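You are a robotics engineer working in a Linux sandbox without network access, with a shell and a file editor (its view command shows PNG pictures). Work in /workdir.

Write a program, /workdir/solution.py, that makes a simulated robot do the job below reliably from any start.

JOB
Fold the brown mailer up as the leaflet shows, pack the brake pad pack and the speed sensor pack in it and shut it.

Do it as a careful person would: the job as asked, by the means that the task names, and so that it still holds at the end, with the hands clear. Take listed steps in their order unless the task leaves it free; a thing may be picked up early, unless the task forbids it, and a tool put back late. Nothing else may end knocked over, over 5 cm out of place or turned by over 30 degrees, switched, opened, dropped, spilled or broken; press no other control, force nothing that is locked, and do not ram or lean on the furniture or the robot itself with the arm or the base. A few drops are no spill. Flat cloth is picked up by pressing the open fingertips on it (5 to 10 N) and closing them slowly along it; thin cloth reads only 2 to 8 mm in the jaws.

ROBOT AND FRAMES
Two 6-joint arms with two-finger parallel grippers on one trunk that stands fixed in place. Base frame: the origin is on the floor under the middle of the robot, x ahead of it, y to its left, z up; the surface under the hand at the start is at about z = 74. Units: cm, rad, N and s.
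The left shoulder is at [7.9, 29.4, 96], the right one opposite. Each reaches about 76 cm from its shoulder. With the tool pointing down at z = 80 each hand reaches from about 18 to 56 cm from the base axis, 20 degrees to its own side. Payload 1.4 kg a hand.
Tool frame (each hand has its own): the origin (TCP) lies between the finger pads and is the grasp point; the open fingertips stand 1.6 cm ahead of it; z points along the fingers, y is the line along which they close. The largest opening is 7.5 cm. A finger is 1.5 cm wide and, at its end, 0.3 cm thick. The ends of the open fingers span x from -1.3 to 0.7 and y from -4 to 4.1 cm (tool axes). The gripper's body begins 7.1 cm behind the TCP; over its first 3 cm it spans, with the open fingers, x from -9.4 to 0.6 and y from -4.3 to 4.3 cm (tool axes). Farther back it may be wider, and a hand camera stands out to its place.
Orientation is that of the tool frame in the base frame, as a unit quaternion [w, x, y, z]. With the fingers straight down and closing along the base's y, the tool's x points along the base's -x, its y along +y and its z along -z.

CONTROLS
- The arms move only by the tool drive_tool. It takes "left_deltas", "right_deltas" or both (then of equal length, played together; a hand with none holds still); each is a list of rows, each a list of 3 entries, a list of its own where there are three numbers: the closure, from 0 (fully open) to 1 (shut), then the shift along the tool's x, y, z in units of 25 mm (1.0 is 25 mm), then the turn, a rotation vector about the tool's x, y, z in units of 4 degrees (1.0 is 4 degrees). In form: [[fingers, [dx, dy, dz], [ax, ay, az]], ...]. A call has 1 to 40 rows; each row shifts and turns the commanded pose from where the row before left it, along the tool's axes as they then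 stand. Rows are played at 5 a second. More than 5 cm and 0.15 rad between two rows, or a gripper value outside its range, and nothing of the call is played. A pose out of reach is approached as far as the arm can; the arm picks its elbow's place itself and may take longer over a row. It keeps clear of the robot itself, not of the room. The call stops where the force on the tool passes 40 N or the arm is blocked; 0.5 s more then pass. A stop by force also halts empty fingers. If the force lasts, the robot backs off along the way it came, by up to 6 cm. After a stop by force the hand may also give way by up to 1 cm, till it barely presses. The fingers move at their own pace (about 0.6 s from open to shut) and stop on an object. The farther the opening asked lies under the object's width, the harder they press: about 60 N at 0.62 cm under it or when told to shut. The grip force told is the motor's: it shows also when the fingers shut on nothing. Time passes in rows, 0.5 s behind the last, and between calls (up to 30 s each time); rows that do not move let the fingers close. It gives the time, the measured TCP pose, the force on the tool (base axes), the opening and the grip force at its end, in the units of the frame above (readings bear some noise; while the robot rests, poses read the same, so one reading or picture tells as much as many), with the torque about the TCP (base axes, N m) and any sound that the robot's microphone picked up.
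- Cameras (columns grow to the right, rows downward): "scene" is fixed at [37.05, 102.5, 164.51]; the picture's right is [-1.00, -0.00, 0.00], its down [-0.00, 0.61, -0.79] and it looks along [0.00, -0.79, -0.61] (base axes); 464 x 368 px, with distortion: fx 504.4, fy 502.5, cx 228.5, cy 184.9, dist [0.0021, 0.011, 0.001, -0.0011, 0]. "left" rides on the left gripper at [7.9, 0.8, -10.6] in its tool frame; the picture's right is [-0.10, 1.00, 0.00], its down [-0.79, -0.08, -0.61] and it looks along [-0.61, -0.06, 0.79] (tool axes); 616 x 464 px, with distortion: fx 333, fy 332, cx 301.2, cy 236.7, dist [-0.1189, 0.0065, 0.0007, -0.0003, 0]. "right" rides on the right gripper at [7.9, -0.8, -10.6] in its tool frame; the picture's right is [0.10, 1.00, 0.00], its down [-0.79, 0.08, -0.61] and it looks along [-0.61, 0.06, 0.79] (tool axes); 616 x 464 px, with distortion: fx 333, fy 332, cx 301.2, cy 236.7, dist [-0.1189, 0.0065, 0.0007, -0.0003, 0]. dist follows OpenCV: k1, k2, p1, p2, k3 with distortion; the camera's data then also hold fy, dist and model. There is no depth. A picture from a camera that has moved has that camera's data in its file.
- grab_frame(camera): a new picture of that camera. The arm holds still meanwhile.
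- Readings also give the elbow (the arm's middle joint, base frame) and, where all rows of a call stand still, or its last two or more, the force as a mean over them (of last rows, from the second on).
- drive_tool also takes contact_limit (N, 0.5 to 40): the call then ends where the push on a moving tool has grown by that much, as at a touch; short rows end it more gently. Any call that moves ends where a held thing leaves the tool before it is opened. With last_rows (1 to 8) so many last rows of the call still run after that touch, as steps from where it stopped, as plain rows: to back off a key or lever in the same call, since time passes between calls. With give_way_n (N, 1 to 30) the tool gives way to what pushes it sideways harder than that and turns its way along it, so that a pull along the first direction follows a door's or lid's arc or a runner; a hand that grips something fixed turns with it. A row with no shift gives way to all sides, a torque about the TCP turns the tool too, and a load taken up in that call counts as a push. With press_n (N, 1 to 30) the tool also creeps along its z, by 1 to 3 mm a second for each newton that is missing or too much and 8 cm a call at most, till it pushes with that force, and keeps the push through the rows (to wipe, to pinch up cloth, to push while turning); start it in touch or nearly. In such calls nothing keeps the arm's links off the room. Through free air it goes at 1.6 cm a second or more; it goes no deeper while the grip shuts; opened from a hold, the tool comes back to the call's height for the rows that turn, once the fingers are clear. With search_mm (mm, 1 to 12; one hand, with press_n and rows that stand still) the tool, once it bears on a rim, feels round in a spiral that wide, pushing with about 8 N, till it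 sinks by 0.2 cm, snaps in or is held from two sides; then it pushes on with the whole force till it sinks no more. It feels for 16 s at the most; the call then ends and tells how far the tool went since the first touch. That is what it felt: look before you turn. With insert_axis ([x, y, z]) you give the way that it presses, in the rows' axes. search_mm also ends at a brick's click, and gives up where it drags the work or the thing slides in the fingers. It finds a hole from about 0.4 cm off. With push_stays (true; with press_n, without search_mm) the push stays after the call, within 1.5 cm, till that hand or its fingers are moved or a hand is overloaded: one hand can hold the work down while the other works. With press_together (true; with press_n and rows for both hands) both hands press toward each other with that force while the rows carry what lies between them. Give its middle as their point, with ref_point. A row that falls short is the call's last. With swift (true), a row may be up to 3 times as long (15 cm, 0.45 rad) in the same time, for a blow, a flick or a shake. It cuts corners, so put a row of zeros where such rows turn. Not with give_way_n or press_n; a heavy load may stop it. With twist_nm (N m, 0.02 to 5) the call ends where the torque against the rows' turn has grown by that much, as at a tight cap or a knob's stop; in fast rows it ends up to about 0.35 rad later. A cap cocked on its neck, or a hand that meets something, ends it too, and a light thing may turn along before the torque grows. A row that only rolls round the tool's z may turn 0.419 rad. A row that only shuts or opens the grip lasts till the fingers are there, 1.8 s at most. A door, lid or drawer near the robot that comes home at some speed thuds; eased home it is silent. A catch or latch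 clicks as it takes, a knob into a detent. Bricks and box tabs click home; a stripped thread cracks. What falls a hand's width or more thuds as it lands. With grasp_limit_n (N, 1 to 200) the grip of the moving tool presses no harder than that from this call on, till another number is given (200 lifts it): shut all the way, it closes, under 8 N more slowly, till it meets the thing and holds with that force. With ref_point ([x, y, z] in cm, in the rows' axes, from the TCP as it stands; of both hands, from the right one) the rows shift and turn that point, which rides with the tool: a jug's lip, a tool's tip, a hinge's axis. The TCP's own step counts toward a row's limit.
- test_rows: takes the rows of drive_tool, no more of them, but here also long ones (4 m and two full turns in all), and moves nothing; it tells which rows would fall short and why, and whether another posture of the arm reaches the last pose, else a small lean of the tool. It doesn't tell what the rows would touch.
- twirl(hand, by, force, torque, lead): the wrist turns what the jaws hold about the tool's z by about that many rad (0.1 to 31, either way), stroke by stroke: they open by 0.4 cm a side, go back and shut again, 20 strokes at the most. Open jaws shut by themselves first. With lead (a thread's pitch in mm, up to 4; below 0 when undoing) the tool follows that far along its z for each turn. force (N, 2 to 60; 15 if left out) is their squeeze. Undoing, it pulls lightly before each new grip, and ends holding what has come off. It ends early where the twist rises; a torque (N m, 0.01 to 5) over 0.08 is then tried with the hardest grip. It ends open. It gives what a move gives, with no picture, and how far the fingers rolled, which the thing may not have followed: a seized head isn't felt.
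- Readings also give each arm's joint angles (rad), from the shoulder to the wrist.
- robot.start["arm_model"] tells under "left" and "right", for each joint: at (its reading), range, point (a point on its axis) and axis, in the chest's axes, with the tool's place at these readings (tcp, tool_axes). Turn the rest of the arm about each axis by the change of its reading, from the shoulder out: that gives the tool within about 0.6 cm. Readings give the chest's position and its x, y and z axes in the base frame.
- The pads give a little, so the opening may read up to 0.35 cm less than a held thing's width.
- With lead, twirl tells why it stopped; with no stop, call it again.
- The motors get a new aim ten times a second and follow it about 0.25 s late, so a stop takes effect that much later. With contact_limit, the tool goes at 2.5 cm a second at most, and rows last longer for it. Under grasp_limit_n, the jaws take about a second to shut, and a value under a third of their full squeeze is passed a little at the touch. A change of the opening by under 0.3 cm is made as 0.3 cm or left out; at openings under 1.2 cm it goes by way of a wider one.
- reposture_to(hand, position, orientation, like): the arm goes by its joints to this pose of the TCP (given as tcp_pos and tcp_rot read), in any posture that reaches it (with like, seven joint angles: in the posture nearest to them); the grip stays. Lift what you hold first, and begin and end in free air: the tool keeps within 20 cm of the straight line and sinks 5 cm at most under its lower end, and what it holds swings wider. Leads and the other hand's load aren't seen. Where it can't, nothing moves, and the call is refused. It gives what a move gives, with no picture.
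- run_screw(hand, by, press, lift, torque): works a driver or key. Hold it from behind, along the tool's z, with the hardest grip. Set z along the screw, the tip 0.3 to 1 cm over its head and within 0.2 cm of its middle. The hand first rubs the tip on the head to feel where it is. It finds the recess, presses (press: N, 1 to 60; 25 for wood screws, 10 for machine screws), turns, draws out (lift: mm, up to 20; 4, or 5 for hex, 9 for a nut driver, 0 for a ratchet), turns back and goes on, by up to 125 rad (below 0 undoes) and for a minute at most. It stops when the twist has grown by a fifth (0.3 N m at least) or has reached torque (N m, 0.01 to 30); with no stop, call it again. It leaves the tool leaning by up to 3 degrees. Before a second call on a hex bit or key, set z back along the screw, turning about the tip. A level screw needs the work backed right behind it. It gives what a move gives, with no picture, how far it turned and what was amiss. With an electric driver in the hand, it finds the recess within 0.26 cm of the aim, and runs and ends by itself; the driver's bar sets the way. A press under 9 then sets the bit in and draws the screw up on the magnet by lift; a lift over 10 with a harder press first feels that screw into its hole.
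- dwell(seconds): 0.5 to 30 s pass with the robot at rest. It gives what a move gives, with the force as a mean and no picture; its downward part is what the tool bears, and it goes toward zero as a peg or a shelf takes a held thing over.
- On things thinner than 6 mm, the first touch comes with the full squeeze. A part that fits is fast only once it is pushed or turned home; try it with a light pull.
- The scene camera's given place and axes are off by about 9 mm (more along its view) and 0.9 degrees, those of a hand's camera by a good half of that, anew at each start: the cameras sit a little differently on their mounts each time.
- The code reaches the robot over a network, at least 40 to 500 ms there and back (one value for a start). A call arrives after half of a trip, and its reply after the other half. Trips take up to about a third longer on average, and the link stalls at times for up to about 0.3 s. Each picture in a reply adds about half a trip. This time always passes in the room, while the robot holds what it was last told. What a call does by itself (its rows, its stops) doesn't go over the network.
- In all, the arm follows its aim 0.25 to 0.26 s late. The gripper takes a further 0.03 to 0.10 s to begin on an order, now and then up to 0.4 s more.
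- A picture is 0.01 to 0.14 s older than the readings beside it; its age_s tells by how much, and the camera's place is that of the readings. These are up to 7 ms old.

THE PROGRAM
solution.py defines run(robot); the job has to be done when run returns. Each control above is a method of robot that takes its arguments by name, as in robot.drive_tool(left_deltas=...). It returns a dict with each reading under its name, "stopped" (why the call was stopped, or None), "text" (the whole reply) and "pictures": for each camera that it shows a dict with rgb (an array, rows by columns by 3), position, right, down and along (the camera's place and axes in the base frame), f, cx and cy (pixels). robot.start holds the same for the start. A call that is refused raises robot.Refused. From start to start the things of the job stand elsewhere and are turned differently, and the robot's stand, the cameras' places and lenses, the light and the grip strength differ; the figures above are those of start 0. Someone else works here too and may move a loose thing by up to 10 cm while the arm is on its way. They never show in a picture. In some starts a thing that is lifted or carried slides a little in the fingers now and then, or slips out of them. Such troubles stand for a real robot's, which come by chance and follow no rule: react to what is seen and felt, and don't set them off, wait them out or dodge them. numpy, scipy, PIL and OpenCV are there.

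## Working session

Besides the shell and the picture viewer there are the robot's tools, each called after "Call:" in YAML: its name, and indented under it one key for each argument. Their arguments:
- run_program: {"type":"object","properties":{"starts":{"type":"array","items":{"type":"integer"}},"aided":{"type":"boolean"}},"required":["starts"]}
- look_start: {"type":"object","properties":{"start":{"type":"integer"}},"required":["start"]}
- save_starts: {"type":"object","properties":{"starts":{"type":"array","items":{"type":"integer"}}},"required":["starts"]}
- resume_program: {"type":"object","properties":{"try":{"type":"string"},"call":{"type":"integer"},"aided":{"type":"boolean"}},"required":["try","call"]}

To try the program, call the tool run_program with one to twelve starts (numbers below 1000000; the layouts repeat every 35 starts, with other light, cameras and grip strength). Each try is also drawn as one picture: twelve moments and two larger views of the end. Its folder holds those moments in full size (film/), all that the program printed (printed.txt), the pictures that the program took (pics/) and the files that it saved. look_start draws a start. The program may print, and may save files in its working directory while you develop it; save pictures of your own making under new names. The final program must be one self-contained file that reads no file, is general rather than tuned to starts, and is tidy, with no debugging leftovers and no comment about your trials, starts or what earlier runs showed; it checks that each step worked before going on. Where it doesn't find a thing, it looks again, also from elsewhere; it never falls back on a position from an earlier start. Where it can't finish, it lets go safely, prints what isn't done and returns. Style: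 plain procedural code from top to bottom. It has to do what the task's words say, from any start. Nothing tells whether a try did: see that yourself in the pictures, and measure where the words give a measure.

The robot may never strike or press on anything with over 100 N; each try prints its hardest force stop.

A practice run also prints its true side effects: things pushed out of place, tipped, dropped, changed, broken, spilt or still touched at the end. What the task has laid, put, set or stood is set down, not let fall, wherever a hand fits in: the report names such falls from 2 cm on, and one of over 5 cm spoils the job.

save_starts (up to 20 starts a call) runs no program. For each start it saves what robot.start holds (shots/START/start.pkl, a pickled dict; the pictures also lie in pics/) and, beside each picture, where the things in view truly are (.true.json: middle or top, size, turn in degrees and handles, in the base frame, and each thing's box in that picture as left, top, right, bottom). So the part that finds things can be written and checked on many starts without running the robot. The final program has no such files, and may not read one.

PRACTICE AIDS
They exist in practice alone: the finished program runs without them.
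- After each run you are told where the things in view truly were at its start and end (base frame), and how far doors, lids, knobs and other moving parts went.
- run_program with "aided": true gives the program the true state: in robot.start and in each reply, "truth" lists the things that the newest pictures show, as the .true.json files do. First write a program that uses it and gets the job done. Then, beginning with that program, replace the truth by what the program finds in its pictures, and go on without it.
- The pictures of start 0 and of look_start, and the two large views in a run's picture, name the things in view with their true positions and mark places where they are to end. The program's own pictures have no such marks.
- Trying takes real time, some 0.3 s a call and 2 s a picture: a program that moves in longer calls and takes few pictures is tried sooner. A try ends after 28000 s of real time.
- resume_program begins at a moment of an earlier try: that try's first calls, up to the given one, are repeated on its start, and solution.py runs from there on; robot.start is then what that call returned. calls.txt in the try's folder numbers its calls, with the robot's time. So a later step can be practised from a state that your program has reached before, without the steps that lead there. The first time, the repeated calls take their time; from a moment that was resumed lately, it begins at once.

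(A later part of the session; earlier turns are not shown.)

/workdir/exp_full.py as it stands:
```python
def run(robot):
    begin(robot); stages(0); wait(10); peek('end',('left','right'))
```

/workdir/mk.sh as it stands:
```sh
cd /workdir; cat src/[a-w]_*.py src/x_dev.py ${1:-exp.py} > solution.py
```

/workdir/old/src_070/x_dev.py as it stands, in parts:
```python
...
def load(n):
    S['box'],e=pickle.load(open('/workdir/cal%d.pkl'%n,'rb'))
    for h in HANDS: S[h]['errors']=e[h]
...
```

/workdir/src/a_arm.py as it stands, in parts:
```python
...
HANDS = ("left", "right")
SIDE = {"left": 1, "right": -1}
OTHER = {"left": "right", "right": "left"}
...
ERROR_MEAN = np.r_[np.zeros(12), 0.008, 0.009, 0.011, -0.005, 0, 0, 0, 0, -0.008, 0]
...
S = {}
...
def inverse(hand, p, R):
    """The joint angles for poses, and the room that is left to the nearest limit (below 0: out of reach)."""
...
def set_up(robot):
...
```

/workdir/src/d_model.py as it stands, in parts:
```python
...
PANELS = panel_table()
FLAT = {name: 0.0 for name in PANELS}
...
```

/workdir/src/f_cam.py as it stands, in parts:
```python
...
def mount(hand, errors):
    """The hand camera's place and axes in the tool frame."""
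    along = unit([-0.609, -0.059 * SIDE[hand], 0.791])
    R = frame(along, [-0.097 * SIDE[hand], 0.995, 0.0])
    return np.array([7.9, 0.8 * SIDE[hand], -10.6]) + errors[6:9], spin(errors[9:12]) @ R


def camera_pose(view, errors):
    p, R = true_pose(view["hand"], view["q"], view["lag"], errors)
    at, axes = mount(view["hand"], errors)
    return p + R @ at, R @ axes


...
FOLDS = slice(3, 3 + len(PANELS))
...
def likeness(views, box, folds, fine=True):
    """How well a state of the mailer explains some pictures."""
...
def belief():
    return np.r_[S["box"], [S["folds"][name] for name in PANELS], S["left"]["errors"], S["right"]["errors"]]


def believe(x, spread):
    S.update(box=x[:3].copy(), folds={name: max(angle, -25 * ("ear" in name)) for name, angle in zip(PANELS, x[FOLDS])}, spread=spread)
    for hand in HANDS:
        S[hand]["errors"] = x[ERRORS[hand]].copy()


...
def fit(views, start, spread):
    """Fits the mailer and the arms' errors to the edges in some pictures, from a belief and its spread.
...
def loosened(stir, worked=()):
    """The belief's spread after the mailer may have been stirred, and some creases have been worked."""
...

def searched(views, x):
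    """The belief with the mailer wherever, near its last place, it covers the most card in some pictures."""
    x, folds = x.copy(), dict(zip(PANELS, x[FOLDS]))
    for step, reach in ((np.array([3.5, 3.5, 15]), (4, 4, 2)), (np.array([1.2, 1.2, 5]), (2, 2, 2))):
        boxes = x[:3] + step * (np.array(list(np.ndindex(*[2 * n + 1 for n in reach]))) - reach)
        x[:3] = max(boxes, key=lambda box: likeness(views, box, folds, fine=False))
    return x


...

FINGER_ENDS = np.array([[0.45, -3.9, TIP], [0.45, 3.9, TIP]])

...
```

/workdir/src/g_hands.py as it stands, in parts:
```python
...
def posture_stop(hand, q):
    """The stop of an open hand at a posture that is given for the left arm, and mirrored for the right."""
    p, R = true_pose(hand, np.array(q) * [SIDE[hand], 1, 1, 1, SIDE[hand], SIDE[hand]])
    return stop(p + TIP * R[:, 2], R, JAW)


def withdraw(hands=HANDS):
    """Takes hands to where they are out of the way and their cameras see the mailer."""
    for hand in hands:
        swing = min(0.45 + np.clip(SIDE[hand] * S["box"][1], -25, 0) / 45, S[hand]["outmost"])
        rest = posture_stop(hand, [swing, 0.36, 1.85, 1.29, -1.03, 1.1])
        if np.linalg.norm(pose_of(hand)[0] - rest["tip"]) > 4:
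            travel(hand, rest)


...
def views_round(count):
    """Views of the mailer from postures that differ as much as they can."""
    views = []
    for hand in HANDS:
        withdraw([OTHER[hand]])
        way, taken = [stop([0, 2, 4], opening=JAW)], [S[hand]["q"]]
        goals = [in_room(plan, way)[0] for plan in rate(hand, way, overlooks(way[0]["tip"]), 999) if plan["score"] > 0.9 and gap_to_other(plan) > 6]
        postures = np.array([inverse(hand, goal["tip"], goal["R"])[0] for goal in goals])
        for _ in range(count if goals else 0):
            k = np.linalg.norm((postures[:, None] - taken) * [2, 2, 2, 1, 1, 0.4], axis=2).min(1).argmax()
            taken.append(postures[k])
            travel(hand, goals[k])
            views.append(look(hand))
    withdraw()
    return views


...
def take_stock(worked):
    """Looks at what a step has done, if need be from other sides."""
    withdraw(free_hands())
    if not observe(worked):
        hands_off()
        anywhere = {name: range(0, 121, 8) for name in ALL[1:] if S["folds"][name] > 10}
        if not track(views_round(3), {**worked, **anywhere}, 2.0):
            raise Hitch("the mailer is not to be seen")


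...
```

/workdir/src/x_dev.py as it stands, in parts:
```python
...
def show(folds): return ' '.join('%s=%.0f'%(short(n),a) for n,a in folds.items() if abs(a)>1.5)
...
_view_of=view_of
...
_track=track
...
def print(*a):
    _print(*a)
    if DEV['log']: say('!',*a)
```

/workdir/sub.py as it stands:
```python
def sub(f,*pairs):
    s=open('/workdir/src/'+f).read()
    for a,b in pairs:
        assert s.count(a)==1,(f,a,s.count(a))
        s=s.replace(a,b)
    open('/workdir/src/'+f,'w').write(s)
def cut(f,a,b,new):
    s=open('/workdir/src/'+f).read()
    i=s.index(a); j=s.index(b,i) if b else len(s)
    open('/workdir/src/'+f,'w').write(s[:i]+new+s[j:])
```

Call:
run_program:
  starts: [13,26,33]
  aided: true

```text
start 13: the program ran to its end; ended at 78 s after 78 calls; force stops 1, the hardest at 40 N; side effects: none; picture: runs/143_start13/film.png
truly, at the start (base frame, cm): brown mailer middle [27.2, 40.3, 74.1], turned -170.0 degrees; brake pad pack middle [1.4, 56.0, 74.8], turned -91.0 degrees; brown mailer inside top [27.3, 39.9, 74.3], turned -170.0 degrees; speed sensor pack middle [40.5, 9.7, 74.8], turned -143.0 degrees; brown mailer back wall middle [28.7, 31.8, 74.1], turned to -0.0 degrees (shut 90.0, open 0.0); brown mailer tuck flap middle [31.6, 15.7, 74.1], turned to -0.0 degrees (shut 90.0, open 0.0); brown mailer left back ear middle [40.0, 34.0, 74.1], turned to 0.0 degrees (shut 90.0, open 0.0); brown mailer left outer wall middle [39.3, 42.4, 74.1], turned to -0.0 degrees (shut 90.0, open 0.0); brown mailer left wall top middle [42.5, 43.0, 74.1], turned to 0.0 degrees (shut 90.0, open 0.0); brown mailer front wall middle [25.8, 48.7, 74.1], turned to 0.0 degrees (shut 90.0, open 0.0); brown mailer lid middle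 [30.2, 23.6, 74.1], turned to -0.0 degrees (shut 90.0, open 0.0); brown mailer left front ear middle [37.1, 50.5, 74.1], turned to -0.0 degrees (shut 90.0, open 0.0); brown mailer left lid wing middle [40.4, 25.3, 74.1], turned to 0.0 degrees (shut 90.0, open 0.0); brown mailer left inner wall middle [45.6, 43.5, 74.1], turned to 0.0 degrees (shut 90.0, open 0.0); brown mailer right back ear middle [17.4, 30.0, 74.1], turned to 0.0 degrees (shut 90.0, open 0.0); brown mailer right outer wall middle [15.2, 38.1, 74.1], turned to -0.0 degrees (shut 90.0, open 0.0)
truly, at the end (base frame, cm): brown mailer middle [27.2, 40.3, 74.1], turned -170.0 degrees; brake pad pack middle [1.4, 56.0, 74.8], turned -91.0 degrees; brown mailer inside top [27.3, 39.9, 74.3], turned -170.0 degrees; speed sensor pack middle [40.5, 9.7, 74.8], turned -143.0 degrees; brown mailer left lid wing middle [40.4, 25.3, 74.1], turned to 0.0 degrees (shut 90.0, open 0.0); brown mailer left back ear middle [40.0, 34.0, 74.1], turned to 0.0 degrees (shut 90.0, open 0.0); brown mailer lid middle [30.2, 23.6, 74.1], turned to -0.0 degrees (shut 90.0, open 0.0); brown mailer back wall middle [28.7, 31.8, 74.1], turned to -0.0 degrees (shut 90.0, open 0.0); brown mailer tuck flap middle [31.6, 15.7, 74.1], turned to -0.0 degrees (shut 90.0, open 0.0); brown mailer left outer wall middle [39.3, 42.4, 74.1], turned to -0.0 degrees (shut 90.0, open 0.0); brown mailer left wall top middle [42.5, 43.0, 74.1], turned to 0.0 degrees (shut 90.0, open 0.0); brown mailer right lid wing middle [20.0, 21.7, 74.1], turned to 0.0 degrees (shut 90.0, open 0.0); brown mailer left inner wall middle [45.6, 43.5, 74.1], turned to 0.0 degrees (shut 90.0, open 0.0); brown mailer left front ear middle [37.1, 50.5, 74.1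], turned to -0.0 degrees (shut 90.0, open 0.0); brown mailer front wall middle [25.8, 48.7, 74.1], turned to 0.0 degrees (shut 90.0, open 0.0); brown mailer right outer wall middle [15.2, 38.1, 74.1], turned to -0.0 degrees (shut 90.0, open 0.0)
truly, parts that move: brown mailer back wall turns from 90 (shut) to 0 (open) degrees: -0 at the start, -0 to -0 on the way, -0 at the end; brown mailer tuck flap turns from 90 (shut) to 0 (open) degrees: -0 at the start, -0 to -0 on the way, -0 at the end; brown mailer left back ear turns from 90 (shut) to 0 (open) degrees: 0 at the start, 0 to 0 on the way, 0 at the end; brown mailer left outer wall turns from 90 (shut) to 0 (open) degrees: -0 at the start, -0 to -0 on the way, -0 at the end; brown mailer left wall top turns from 90 (shut) to 0 (open) degrees: 0 at the start, 0 to 0 on the way, 0 at the end; brown mailer front wall turns from 90 (shut) to 0 (open) degrees: 0 at the start, 0 to 0 on the way, 0 at the end; brown mailer lid turns from 90 (shut) to 0 (open) degrees: -0 at the start, -0 to -0 on the way, -0 at the end; brown mailer left front ear turns from 90 (shut) to 0 (open) degrees: -0 at the start, -0 to -0 on the way, -0 at the end
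0.70 [0.046, 0.002, 0.001, 0.001, 0.051, 0.02] elbow [  9.  -27.5 122.3] fore [ 27.9 -11.7 127.9] tip [ 26.5 -12.2 101.8] [-6.4, 7.2, 1.4] [-0.44, -0.75, 0.51]
0.58 [0.046, -0.023, 0.003, -0.018, 0.042, -0.005] elbow [ 18.3 -22.  119.2] fore [ 38.8  -8.7 112.7] tip [36.  -9.8 86.7] [-9.0, 4.2, 1.7] [-0.63, -0.33, 0.1]
0.81 [0.04, -0.032, 0.03, -0.025, 0.009, -0.002] elbow [ 20.3 -14.9 114.5] fore [ 37.4   3.  109.8] tip [35.1  0.2 83.7] [-12.2, -7.5, -1.0] [0.14, -0.03, -0.01]
0.72 [0.034, -0.01, -0.009, -0.002, -0.012, 0.014] elbow [ 24.3 -13.8 110. ] fore [ 43.2   2.9 110.6] tip [40.1  0.6 84.5] [-7.5, -3.6, -0.1] [0.0, -0.04, 0.09]
0.72 [0.027, 0.028, 0.025, -0.177, 0.007, 0.001] elbow [ 26.4 -12.2 104.2] fore [ 45.4   4.3 105.6] tip [44.7  3.3 79.1] [12.3, 10.5, -1.8] [-0.04, 0.06, 0.0]
0.69 [0.039, -0.044, 0.049, -0.038, -0.005, 0.012] elbow [ 25.5 -14.  108.6] fore [ 44.9   2.  106.6] tip [57.8 13.4 86.7] [-7.1, -2.2, -3.6] [-0.04, -0.12, -0.05]

start 26: the program ran to its end; ended at 119 s after 104 calls; force stops 0; side effects: none; picture: runs/143_start26/film.png
truly, at the start (base frame, cm): brown mailer middle [29.2, 34.9, 74.1], turned 25.0 degrees; brake pad pack middle [0.6, 47.2, 74.8], turned 32.0 degrees; brown mailer inside top [29.0, 35.3, 74.3], turned 25.0 degrees; speed sensor pack middle [57.5, 17.6, 74.8], turned 101.0 degrees; brown mailer back wall middle [25.5, 42.6, 74.1], turned to -0.0 degrees (shut 90.0, open 0.0); brown mailer right back ear middle [35.9, 47.4, 74.1], turned to 0.0 degrees (shut 90.0, open 0.0); brown mailer right outer wall middle [40.2, 40.2, 74.1], turned to -0.0 degrees (shut 90.0, open 0.0); brown mailer right wall top middle [43.2, 41.5, 74.1], turned to 0.0 degrees (shut 90.0, open 0.0); brown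 mailer right lid wing middle [31.2, 54.7, 74.1], turned to 0.0 degrees (shut 90.0, open 0.0); brown mailer lid middle [21.9, 50.2, 74.1], turned to -0.0 degrees (shut 90.0, open 0.0); brown mailer right inner wall middle [46.0, 42.9, 74.1], turned to 0.0 degrees (shut 90.0, open 0.0); brown mailer front wall middle [32.8, 27.2, 74.1], turned to 0.0 degrees (shut 90.0, open 0.0); brown mailer right front ear middle [43.2, 32.2, 74.1], turned to -0.0 degrees (shut 90.0, open 0.0); brown mailer left front ear middle [22.4, 22.4, 74.1], turned to -0.0 degrees (shut 90.0, open 0.0); brown mailer left back ear middle [15.2, 37.6, 74.1], turned to 0.0 degrees (shut 90.0, open 0.0); brown mailer left outer wall middle [18.1, 29.6, 74.1], turned to -0.0 degrees (shut 90.0, open 0.0)
truly, at the end (base frame, cm): brown mailer middle [29.2, 34.9, 74.1], turned 25.0 degrees; brake pad pack middle [0.6, 47.2, 74.8], turned 32.0 degrees; brown mailer inside top [29.0, 35.3, 74.3], turned 25.0 degrees; speed sensor pack middle [57.5, 17.6, 74.8], turned 101.0 degrees; brown mailer front wall middle [32.8, 27.2, 74.1], turned to 0.0 degrees (shut 90.0, open 0.0); brown mailer right front ear middle [43.2, 32.2, 74.1], turned to -0.0 degrees (shut 90.0, open 0.0); brown mailer right outer wall middle [40.2, 40.2, 74.1], turned to -0.0 degrees (shut 90.0, open 0.0); brown mailer left front ear middle [22.4, 22.4, 74.1], turned to -0.0 degrees (shut 90.0, open 0.0); brown mailer right wall top middle [43.2, 41.5, 74.1], turned to 0.0 degrees (shut 90.0, open 0.0); brown mailer left outer wall middle [18.1, 29.6, 74.1], turned to -0.0 degrees (shut 90.0, open 0.0); brown mailer back wall middle [25.5, 42.6, 74.1], turned to -0.0 degrees (shut 90.0, open 0.0); brown mailer right inner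 wall middle [46.0, 42.9, 74.1], turned to 0.0 degrees (shut 90.0, open 0.0); brown mailer right back ear middle [35.9, 47.4, 74.1], turned to 0.0 degrees (shut 90.0, open 0.0); brown mailer left back ear middle [15.2, 37.6, 74.1], turned to 0.0 degrees (shut 90.0, open 0.0); brown mailer lid middle [21.9, 50.2, 74.1], turned to -0.0 degrees (shut 90.0, open 0.0); brown mailer right lid wing middle [31.2, 54.7, 74.1], turned to 0.0 degrees (shut 90.0, open 0.0)
truly, parts that move: brown mailer back wall turns from 90 (shut) to 0 (open) degrees: -0 at the start, -0 to -0 on the way, -0 at the end; brown mailer right back ear turns from 90 (shut) to 0 (open) degrees: 0 at the start, 0 to 0 on the way, 0 at the end; brown mailer right outer wall turns from 90 (shut) to 0 (open) degrees: -0 at the start, -0 to -0 on the way, -0 at the end; brown mailer right wall top turns from 90 (shut) to 0 (open) degrees: 0 at the start, 0 to 0 on the way, 0 at the end; brown mailer right lid wing turns from 90 (shut) to 0 (open) degrees: 0 at the start, 0 to 0 on the way, 0 at the end; brown mailer lid turns from 90 (shut) to 0 (open) degrees: -0 at the start, -0 to -0 on the way, -0 at the end; brown mailer right inner wall turns from 90 (shut) to 0 (open) degrees: 0 at the start, 0 to 0 on the way, 0 at the end; brown mailer front wall turns from 90 (shut) to 0 (open) degrees: 0 at the start, 0 to 0 on the way, 0 at the end
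0.52 [0.03, 0.016, -0.004, 0.015, 0.028, 0.002] elbow [  9.7 -27.9 122.3] fore [ 31.1 -15.6 127.7] tip [ 29.3 -16.5 101.6] [-2.3, 5.4, 0.7] [-0.27, -0.63, 0.23]
0.49 [0.039, -0.021, 0.003, 0.015, 0.043, -0.006] elbow [ 19.  -23.1 119.1] fore [ 40.5 -11.6 112.7] tip [ 36.7 -12.8  86.8] [-7.4, 5.2, 3.8] [-0.26, -0.46, 0.08]
0.54 [0.046, -0.025, 0.024, -0.024, 0.009, -0.008] elbow [ 24.  -19.3 114.4] fore [ 45.3  -6.7 109.6] tip [42.2 -8.7 83.6] [-14.5, -2.3, -1.3] [0.14, -0.06, -0.02]
0.63 [0.064, -0.01, -0.01, -0.007, -0.016, 0.014] elbow [ 25.7 -15.5 110. ] fore [ 46.   -0.6 110.6] tip [42.9 -2.6 84.5] [-13.4, -3.0, -0.9] [-0.01, -0.17, 0.09]
0.51 [0.061, 0.04, -0.095, 0.046, 0.006, -0.008] elbow [ 29.7 -16.7 103.9] fore [ 51.4  -4.5 108. ] tip [47.8 -6.8 81.9] [-8.5, 2.7, 0.4] [0.07, -0.03, -0.02]
0.53 [0.037, 0.04, -0.002, 0.009, -0.014, 0.016] elbow [ 28.6 -16.8 106.6] fore [ 50.3  -4.2 103.8] tip [63.6  3.9 82.4] [-2.2, 4.3, -3.4] [-0.12, -0.06, -0.02]

start 33: the program ran to its end; ended at 106 s after 106 calls; force stops 0; side effects: none; picture: runs/143_start33/film.png
truly, at the start (base frame, cm): brown mailer middle [26.2, 26.5, 74.1], turned -27.0 degrees; brake pad pack middle [23.5, 59.7, 74.8], turned 145.0 degrees; brown mailer inside top [26.4, 26.9, 74.3], turned -27.0 degrees; speed sensor pack middle [51.4, 31.2, 74.8], turned 0.0 degrees; brown mailer back wall middle [30.1, 34.2, 74.1], turned to -0.0 degrees (shut 90.0, open 0.0); brown mailer lid middle [33.8, 41.7, 74.1], turned to -0.0 degrees (shut 90.0, open 0.0); brown mailer left back ear middle [19.7, 39.2, 74.1], turned to 0.0 degrees (shut 90.0, open 0.0); brown mailer left lid wing middle [24.7, 46.4, 74.1], turned to 0.0 degrees (shut 90.0, open 0.0); brown mailer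 left outer wall middle [15.2, 32.1, 74.1], turned to -0.0 degrees (shut 90.0, open 0.0); brown mailer tuck flap middle [37.5, 48.8, 74.1], turned to -0.0 degrees (shut 90.0, open 0.0); brown mailer right front ear middle [32.6, 13.8, 74.1], turned to -0.0 degrees (shut 90.0, open 0.0); brown mailer right lid wing middle [43.1, 37.1, 74.1], turned to 0.0 degrees (shut 90.0, open 0.0); brown mailer right back ear middle [40.2, 28.8, 74.1], turned to 0.0 degrees (shut 90.0, open 0.0); brown mailer front wall middle [22.3, 18.9, 74.1], turned to 0.0 degrees (shut 90.0, open 0.0); brown mailer right outer wall middle [37.1, 21.0, 74.1], turned to -0.0 degrees (shut 90.0, open 0.0); brown mailer right wall top middle [40.0, 19.5, 74.1], turned to 0.0 degrees (shut 90.0, open 0.0)
truly, at the end (base frame, cm): brown mailer middle [26.2, 26.5, 74.1], turned -27.0 degrees; brake pad pack middle [23.5, 59.7, 74.8], turned 145.0 degrees; brown mailer inside top [26.4, 26.9, 74.3], turned -27.0 degrees; speed sensor pack middle [51.4, 31.2, 74.8], turned 0.0 degrees; brown mailer right back ear middle [40.2, 28.8, 74.1], turned to 0.0 degrees (shut 90.0, open 0.0); brown mailer back wall middle [30.1, 34.2, 74.1], turned to -0.0 degrees (shut 90.0, open 0.0); brown mailer right outer wall middle [37.1, 21.0, 74.1], turned to -0.0 degrees (shut 90.0, open 0.0); brown mailer right wall top middle [40.0, 19.5, 74.1], turned to 0.0 degrees (shut 90.0, open 0.0); brown mailer right lid wing middle [43.1, 37.1, 74.1], turned to 0.0 degrees (shut 90.0, open 0.0); brown mailer right inner wall middle [42.8, 18.1, 74.1], turned to 0.0 degrees (shut 90.0, open 0.0); brown mailer lid middle [33.8, 41.7, 74.1], turned to -0.0 degrees (shut 90.0, open 0.0); brown mailer right front ear middle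 [32.6, 13.8, 74.1], turned to -0.0 degrees (shut 90.0, open 0.0); brown mailer front wall middle [22.3, 18.9, 74.1], turned to 0.0 degrees (shut 90.0, open 0.0); brown mailer left back ear middle [19.7, 39.2, 74.1], turned to 0.0 degrees (shut 90.0, open 0.0); brown mailer tuck flap middle [37.5, 48.8, 74.1], turned to -0.0 degrees (shut 90.0, open 0.0); brown mailer left outer wall middle [15.2, 32.1, 74.1], turned to -0.0 degrees (shut 90.0, open 0.0)
truly, parts that move: brown mailer back wall turns from 90 (shut) to 0 (open) degrees: -0 at the start, -0 to -0 on the way, -0 at the end; brown mailer lid turns from 90 (shut) to 0 (open) degrees: -0 at the start, -0 to -0 on the way, -0 at the end; brown mailer left back ear turns from 90 (shut) to 0 (open) degrees: 0 at the start, 0 to 0 on the way, 0 at the end; brown mailer left lid wing turns from 90 (shut) to 0 (open) degrees: 0 at the start, 0 to 0 on the way, 0 at the end; brown mailer left outer wall turns from 90 (shut) to 0 (open) degrees: -0 at the start, -0 to -0 on the way, -0 at the end; brown mailer tuck flap turns from 90 (shut) to 0 (open) degrees: -0 at the start, -0 to -0 on the way, -0 at the end; brown mailer right front ear turns from 90 (shut) to 0 (open) degrees: -0 at the start, -0 to -0 on the way, -0 at the end; brown mailer right lid wing turns from 90 (shut) to 0 (open) degrees: 0 at the start, 0 to 0 on the way, 0 at the end
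0.40 [0.033, 0.014, 0.003, 0.011, 0.021, 0.005] elbow [  9.9 -28.3 122.3] fore [ 32.6 -18.7 127.6] tip [ 30.4 -18.7 101.5] [0.3, 7.7, -0.4] [-0.49, -0.16, 0.14]
0.49 [0.037, -0.018, 0.005, 0.026, 0.041, -0.006] elbow [ 19.1 -23.1 119.1] fore [ 40.6 -11.7 112.5] tip [ 36.5 -13.2  86.7] [-9.5, 2.1, 1.6] [-0.39, -0.44, 0.19]
0.54 [0.049, -0.03, 0.028, -0.022, 0.007, -0.005] elbow [ 23.9 -19.3 114.5] fore [ 45.1  -6.6 109.7] tip [42.1 -8.7 83.7] [-13.2, -0.7, 0.0] [0.11, -0.07, -0.08]
0.64 [0.031, -0.029, 0.025, -0.023, -0.016, 0.01] elbow [ 25.4 -15.6 110.4] fore [ 45.6  -0.5 110.7] tip [42.5 -2.5 84.6] [-15.3, -7.5, -3.1] [-0.02, -0.17, 0.01]
0.51 [0.06, -0.03, 0.008, -0.015, 0.001, -0.005] elbow [ 29.2 -17.  105.7] fore [ 51.   -4.8 109. ] tip [48.3 -6.8 82.9] [-11.9, 1.0, -0.2] [0.08, -0.09, -0.03]
0.53 [0.037, 0.026, 0.029, -0.001, -0.012, 0.014] elbow [ 28.5 -16.9 106.9] fore [ 50.1  -4.3 103.7] tip [63.3  3.7 82.2] [2.9, 6.2, -3.0] [-0.1, 0.06, -0.05]
```

```bash
cd /workdir && cat > /tmp/e.py <<'E'
exec(open('/workdir/sub.py').read())
sub('src/g_hands.py',
('''def withdraw(hands=HANDS):
    """Takes hands to where they are out of the way and their cameras see the mailer."""
    for hand in hands:
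        swing = min(0.45 + np.clip(SIDE[hand] * S["box"][1], -25, 0) / 45, S[hand]["outmost"])
        rest = posture_stop(hand, [swing, 0.36, 1.85, 1.29, -1.03, 1.1])
''','''def withdraw(hands=HANDS, fully=False):
    """Takes hands to where they are out of the way and their cameras see the mailer; fully, to their shoulders."""
    for hand in hands:
        swing = min(0.45 + np.clip(SIDE[hand] * S["box"][1], -25, 0) / 45, S[hand]["outmost"])
        rest = posture_stop(hand, [swing, -0.07, 1.6, 1.45, 0, 0] if fully else [swing, 0.36, 1.85, 1.29, -1.03, 1.1])
'''),
('''        if not track(views_round(3), {**worked, **anywhere}, 2.0):
            raise''','''        if not any(track(views_round(count), {**worked, **anywhere}, 2.0) for count in (3, 5)):
            raise'''))
sub('src/k_fold.py',('''    withdraw([OTHER[hand]])
    S["folds"].update(swing''','''    withdraw([OTHER[hand]], fully=True)
    S["folds"].update(swing'''))
cut('src/f_cam.py','def searched(','FINGER_ENDS','''def variants(folds, creases, angles):
    """Some folds as they are, and with one or more creases at each of some angles."""
    names = np.atleast_1d(creases).tolist()
    return [folds] + [dict(folds, **dict(zip(names, np.broadcast_to(angle, len(names))))) for angle in angles]


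def searched(views, x, shapes):
    """The belief with the mailer wherever near its last place, and in whichever of some shapes, it covers the most card."""
    for view in views:
        view["p"], view["R"] = camera_pose(view, S[view["hand"]]["errors"])
    found = []
    for folds in shapes:
        box = x[:3]
        for step, reach in (([3.5, 3.5, 15], (4, 4, 2)), ([1.2, 1.2, 5], (2, 2, 2))):
            boxes = box + step * (np.array(list(np.ndindex(*[2 * n + 1 for n in reach]))) - reach)
            box = max(boxes, key=lambda box: likeness(views, box, folds, fine=False))
        found.append((likeness(views, box, folds, fine=False), *box, *folds.values()))
    return np.r_[max(found)[1:], x[FOLDS.stop:]]


def track(views, worked=None, stir=1.0):
    """Updates the belief from some pictures; each crease that was worked is sought among some angles. Says whether they fit."""
    worked = {creases: angles for creases, angles in (worked or {}).items() if creases not in S["fixed"]}
    shapes = variants(S["folds"], *next(iter(worked.items()), ((), ())))
    for sought in (None, shapes[:1], shapes[1::len(shapes) // 8 + 1]):
        if sought == []:
            break
        start, spread = searched(views, belief(), sought) if sought else belief(), loosened(2.0 if sought else stir, worked)
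        x, after, share = fit(views, start, spread)
        if any(len(angles) for angles in worked.values()):
            folds = dict(zip(PANELS, x[FOLDS]))
            for creases, angles in worked.items():
                folds = max(variants(folds, creases, angles), key=lambda trial: likeness(views, x[:3], trial))
            x, after, share = fit(views, np.r_[x[:3], list(folds.values()), start[FOLDS.stop:]], spread)
        S["share"] = share
        if share > 0.6:
            believe(x, after)
            return True
    return False


''')
E
python3 /tmp/e.py; cat sub.py; cat runs/140_start1017/pics/209_left.json | head -50 | tr -d '\n ' | cut -c1-700; grep -n "FLAT =" src/d_model.py; grep -n '"share"' src/*.py | cut -c1-120
```

```text
def sub(f,*pairs):
    s=open('/workdir/src/'+f).read()
    for a,b in pairs:
        assert s.count(a)==1,(f,a,s.count(a))
        s=s.replace(a,b)
    open('/workdir/src/'+f,'w').write(s)
def cut(f,a,b,new):
    s=open('/workdir/src/'+f).read()
    i=s.index(a); j=s.index(b,i) if b else len(s)
    open('/workdir/src/'+f,'w').write(s[:i]+new+s[j:])
{"position":[36.14,28.49,112.15],"right":[-0.9913,-0.0519,-0.121],"down":[-0.0035,0.9294,-0.3691],"along":[0.1317,-0.3655,-0.9215],"f":333.0,"cx":301.2,"cy":236.7,"fy":332.0,"dist":[-0.1189,0.0065,0.0007,-0.0003,0],"model":"radial","age_s":0.024}
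38:FLAT = {name: 0.0 for name in PANELS}
src/f_cam.py:332:        S["share"] = shareTraceback (most recent call last):
  File "/tmp/e.py", line 2, in <module>
    sub('src/g_hands.py',
    ~~~^^^^^^^^^^^^^^^^^^
    ('''def withdraw(hands=HANDS):
    ^^^^^^^^^^^^^^^^^^^^^^^^^^^^^^
    ...<11 lines>...
                raise''','''        if not any(track(views_round(count), {**worked, **anywhere}, 2.0) for count in (3, 5)):
                ^^^^^^^^^^^^^^^^^^^^^^^^^^^^^^^^^^^^^^^^^^^^^^^^^^^^^^^^^^^^^^^^^^^^^^^^^^^^^^^^^^^^^^^^^^^^^^^^^^^^^^^^^^^
                raise'''))
                ^^^^^^^^^^
  File "<string>", line 2, in sub
FileNotFoundError: [Errno 2] No such file or directory: '/workdir/src/src/g_hands.py'
```

```bash
cd /workdir && sed -i "s#'src/#'#g" /tmp/e.py && python3 - <<'E'
s=open('/tmp/e.py').read()
s=s.replace('''    for sought in (None, shapes[:1], shapes[1::len(shapes) // 8 + 1]):
        if sought == []:
            break
        start, spread = searched(views, belief(), sought) if sought else belief(), loosened(2.0 if sought else stir, worked)
''','''    for sought in [[], shapes[:1]] + [shapes[::len(shapes) // 8 + 1]] * (len(shapes) > 1):
        start = searched(views, belief(), sought) if sought else belief()
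        spread = loosened(2.0 if sought else stir, worked)
''').replace('''        S["share"] = share
''','''        dev_share(share)
''')
open('/tmp/e.py','w').write(s)
E
python3 /tmp/e.py && echo "def dev_share(s): S['share']=s" >> src/x_dev.py && cat > t.py <<'E'
import glob,json
exec(compile(''.join(open(f).read() for f in sorted(glob.glob('/workdir/src/[a-w]_*.py'))+['/workdir/src/x_dev.py']),'all','exec'))
class R: start=pickle.load(open('/workdir/shots/2/start.pkl','rb'))
set_up(R); S['reply']=dict(S['reply'])
def qof(n):
    d=json.load(open('runs/140_start1017/pics/%s.json'%n)); h=n.split('_')[1]
    Rc=np.array([d['right'],d['down'],d['along']]).T; at,ax=mount(h,ERROR_MEAN); R=Rc@ax.T; p=d['position']-R@at
    d['rgb']=cv2.imread('runs/140_start1017/pics/%s.png'%n)[...,::-1]
    return h,inverse(h,p,R)[0],d
def views(names):
    out=[]
    for n in names:
        S['left']['q']=qof('209_left')[1]; S['right']['q']=qof('210_right')[1]
        h,q,d=qof(n); S[h]['q']=q; out.append(_view_of(h,d))
    return out
shapes=[(share*angle,angle) for share in (0,1) for angle in range(0,96,5)]
for names in (['209_left','210_right'],['214_left','216_left','218_left','222_right','224_right','226_right']):
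    S['box']=np.array([41.1,-3.5,27.]); S['folds']=dict(FLAT,back=66,front=68)
    V=views(names); t0=time.time()
    ok=_track(V,{("base","back"):shapes,"back":(),"front":range(0,96,5)})
    print(ok,S['share'],S['box'],show(S['folds']),time.time()-t0)
print('true back wall at 30.2 12.6, heading 37 -> box',np.array([30.2,12.6])-8.55*np.array([-np.sin(.646),np.cos(.646)]))
E
python3 t.py; grep -n "def box_frame" -A6 src/d_model.py; grep -n "def folded" -A16 src/d_model.py
```

```text
True 0.6794520547945205 [35.3  6.2 38. ] base=46 front=32 back=47 8.46548342704773
True 0.873015873015873 [35.1  5.6 37.2] base=61 front=2 back=61 24.407904148101807
true back wall at 30.2 12.6, heading 37 -> box [35.3  5.8]
41:def box_frame(box):
42-    """The mailer's origin and axes from its x, y, heading and, where it is lifted, its height."""
43-    return np.array([box[0], box[1], TABLE + sum(box[3:])]), turn("z", box[2])
44-
45-
46-def folded(folds):
47-    """For each panel, the turn and shift that take it from lying flat to where it is, in the mailer's frame."""
46:def folded(folds):
47-    """For each panel, the turn and shift that take it from lying flat to where it is, in the mailer's frame."""
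48-    places = {None: (np.eye(3), np.zeros(3))}
49-    for name, panel in PANELS.items():
50-        R, t = places[panel["parent"]]
51-        own = spin(panel["axis"] * np.radians(folds[name]))
52-        places[name] = (R @ own, t + R @ (panel["crease"] - own @ panel["crease"]))
53-    return places
54-
55-
56-def on_panel(name, point, folds):
57-    R, t = folded(folds)[name]
58-    return R @ np.asarray(point, float) + t
59-
60-
61-def gaps_to_card(points, folds):
62-    """For each panel, its name and how far points, in the mailer's frame, are from it."""
```

```bash
cd /workdir && python3 - <<'E'
exec(open('/workdir/sub.py').read())
sub('f_cam.py',("* (len(shapes) > 1):","* (len(views) > 2):"))
E
cp -r src /tmp/src_hs; sed -i "s/print('inside'.*//" hs2.py
nohup sh -c 'python3 hs2.py "[28,33,38,43,48]" "[8,16,24,32]" "list(range(-180,180,20))" "[0.8]" "[0,1,2,3,4,5,6,7,8,9,10,11,12,13]" > v/hs_80.txt; python3 hs2.py "[36,40,44,48]" "[8,14,20,26]" "list(range(-140,-50,10))" "[0.6]" "[0,1,2,3,4,5,6,7,8,9,10,11,12,13]" > v/hs_60.txt' >/dev/null 2>&1 &
sleep 3; sh mk.sh exp_full.py
```

```text
(no output)
```

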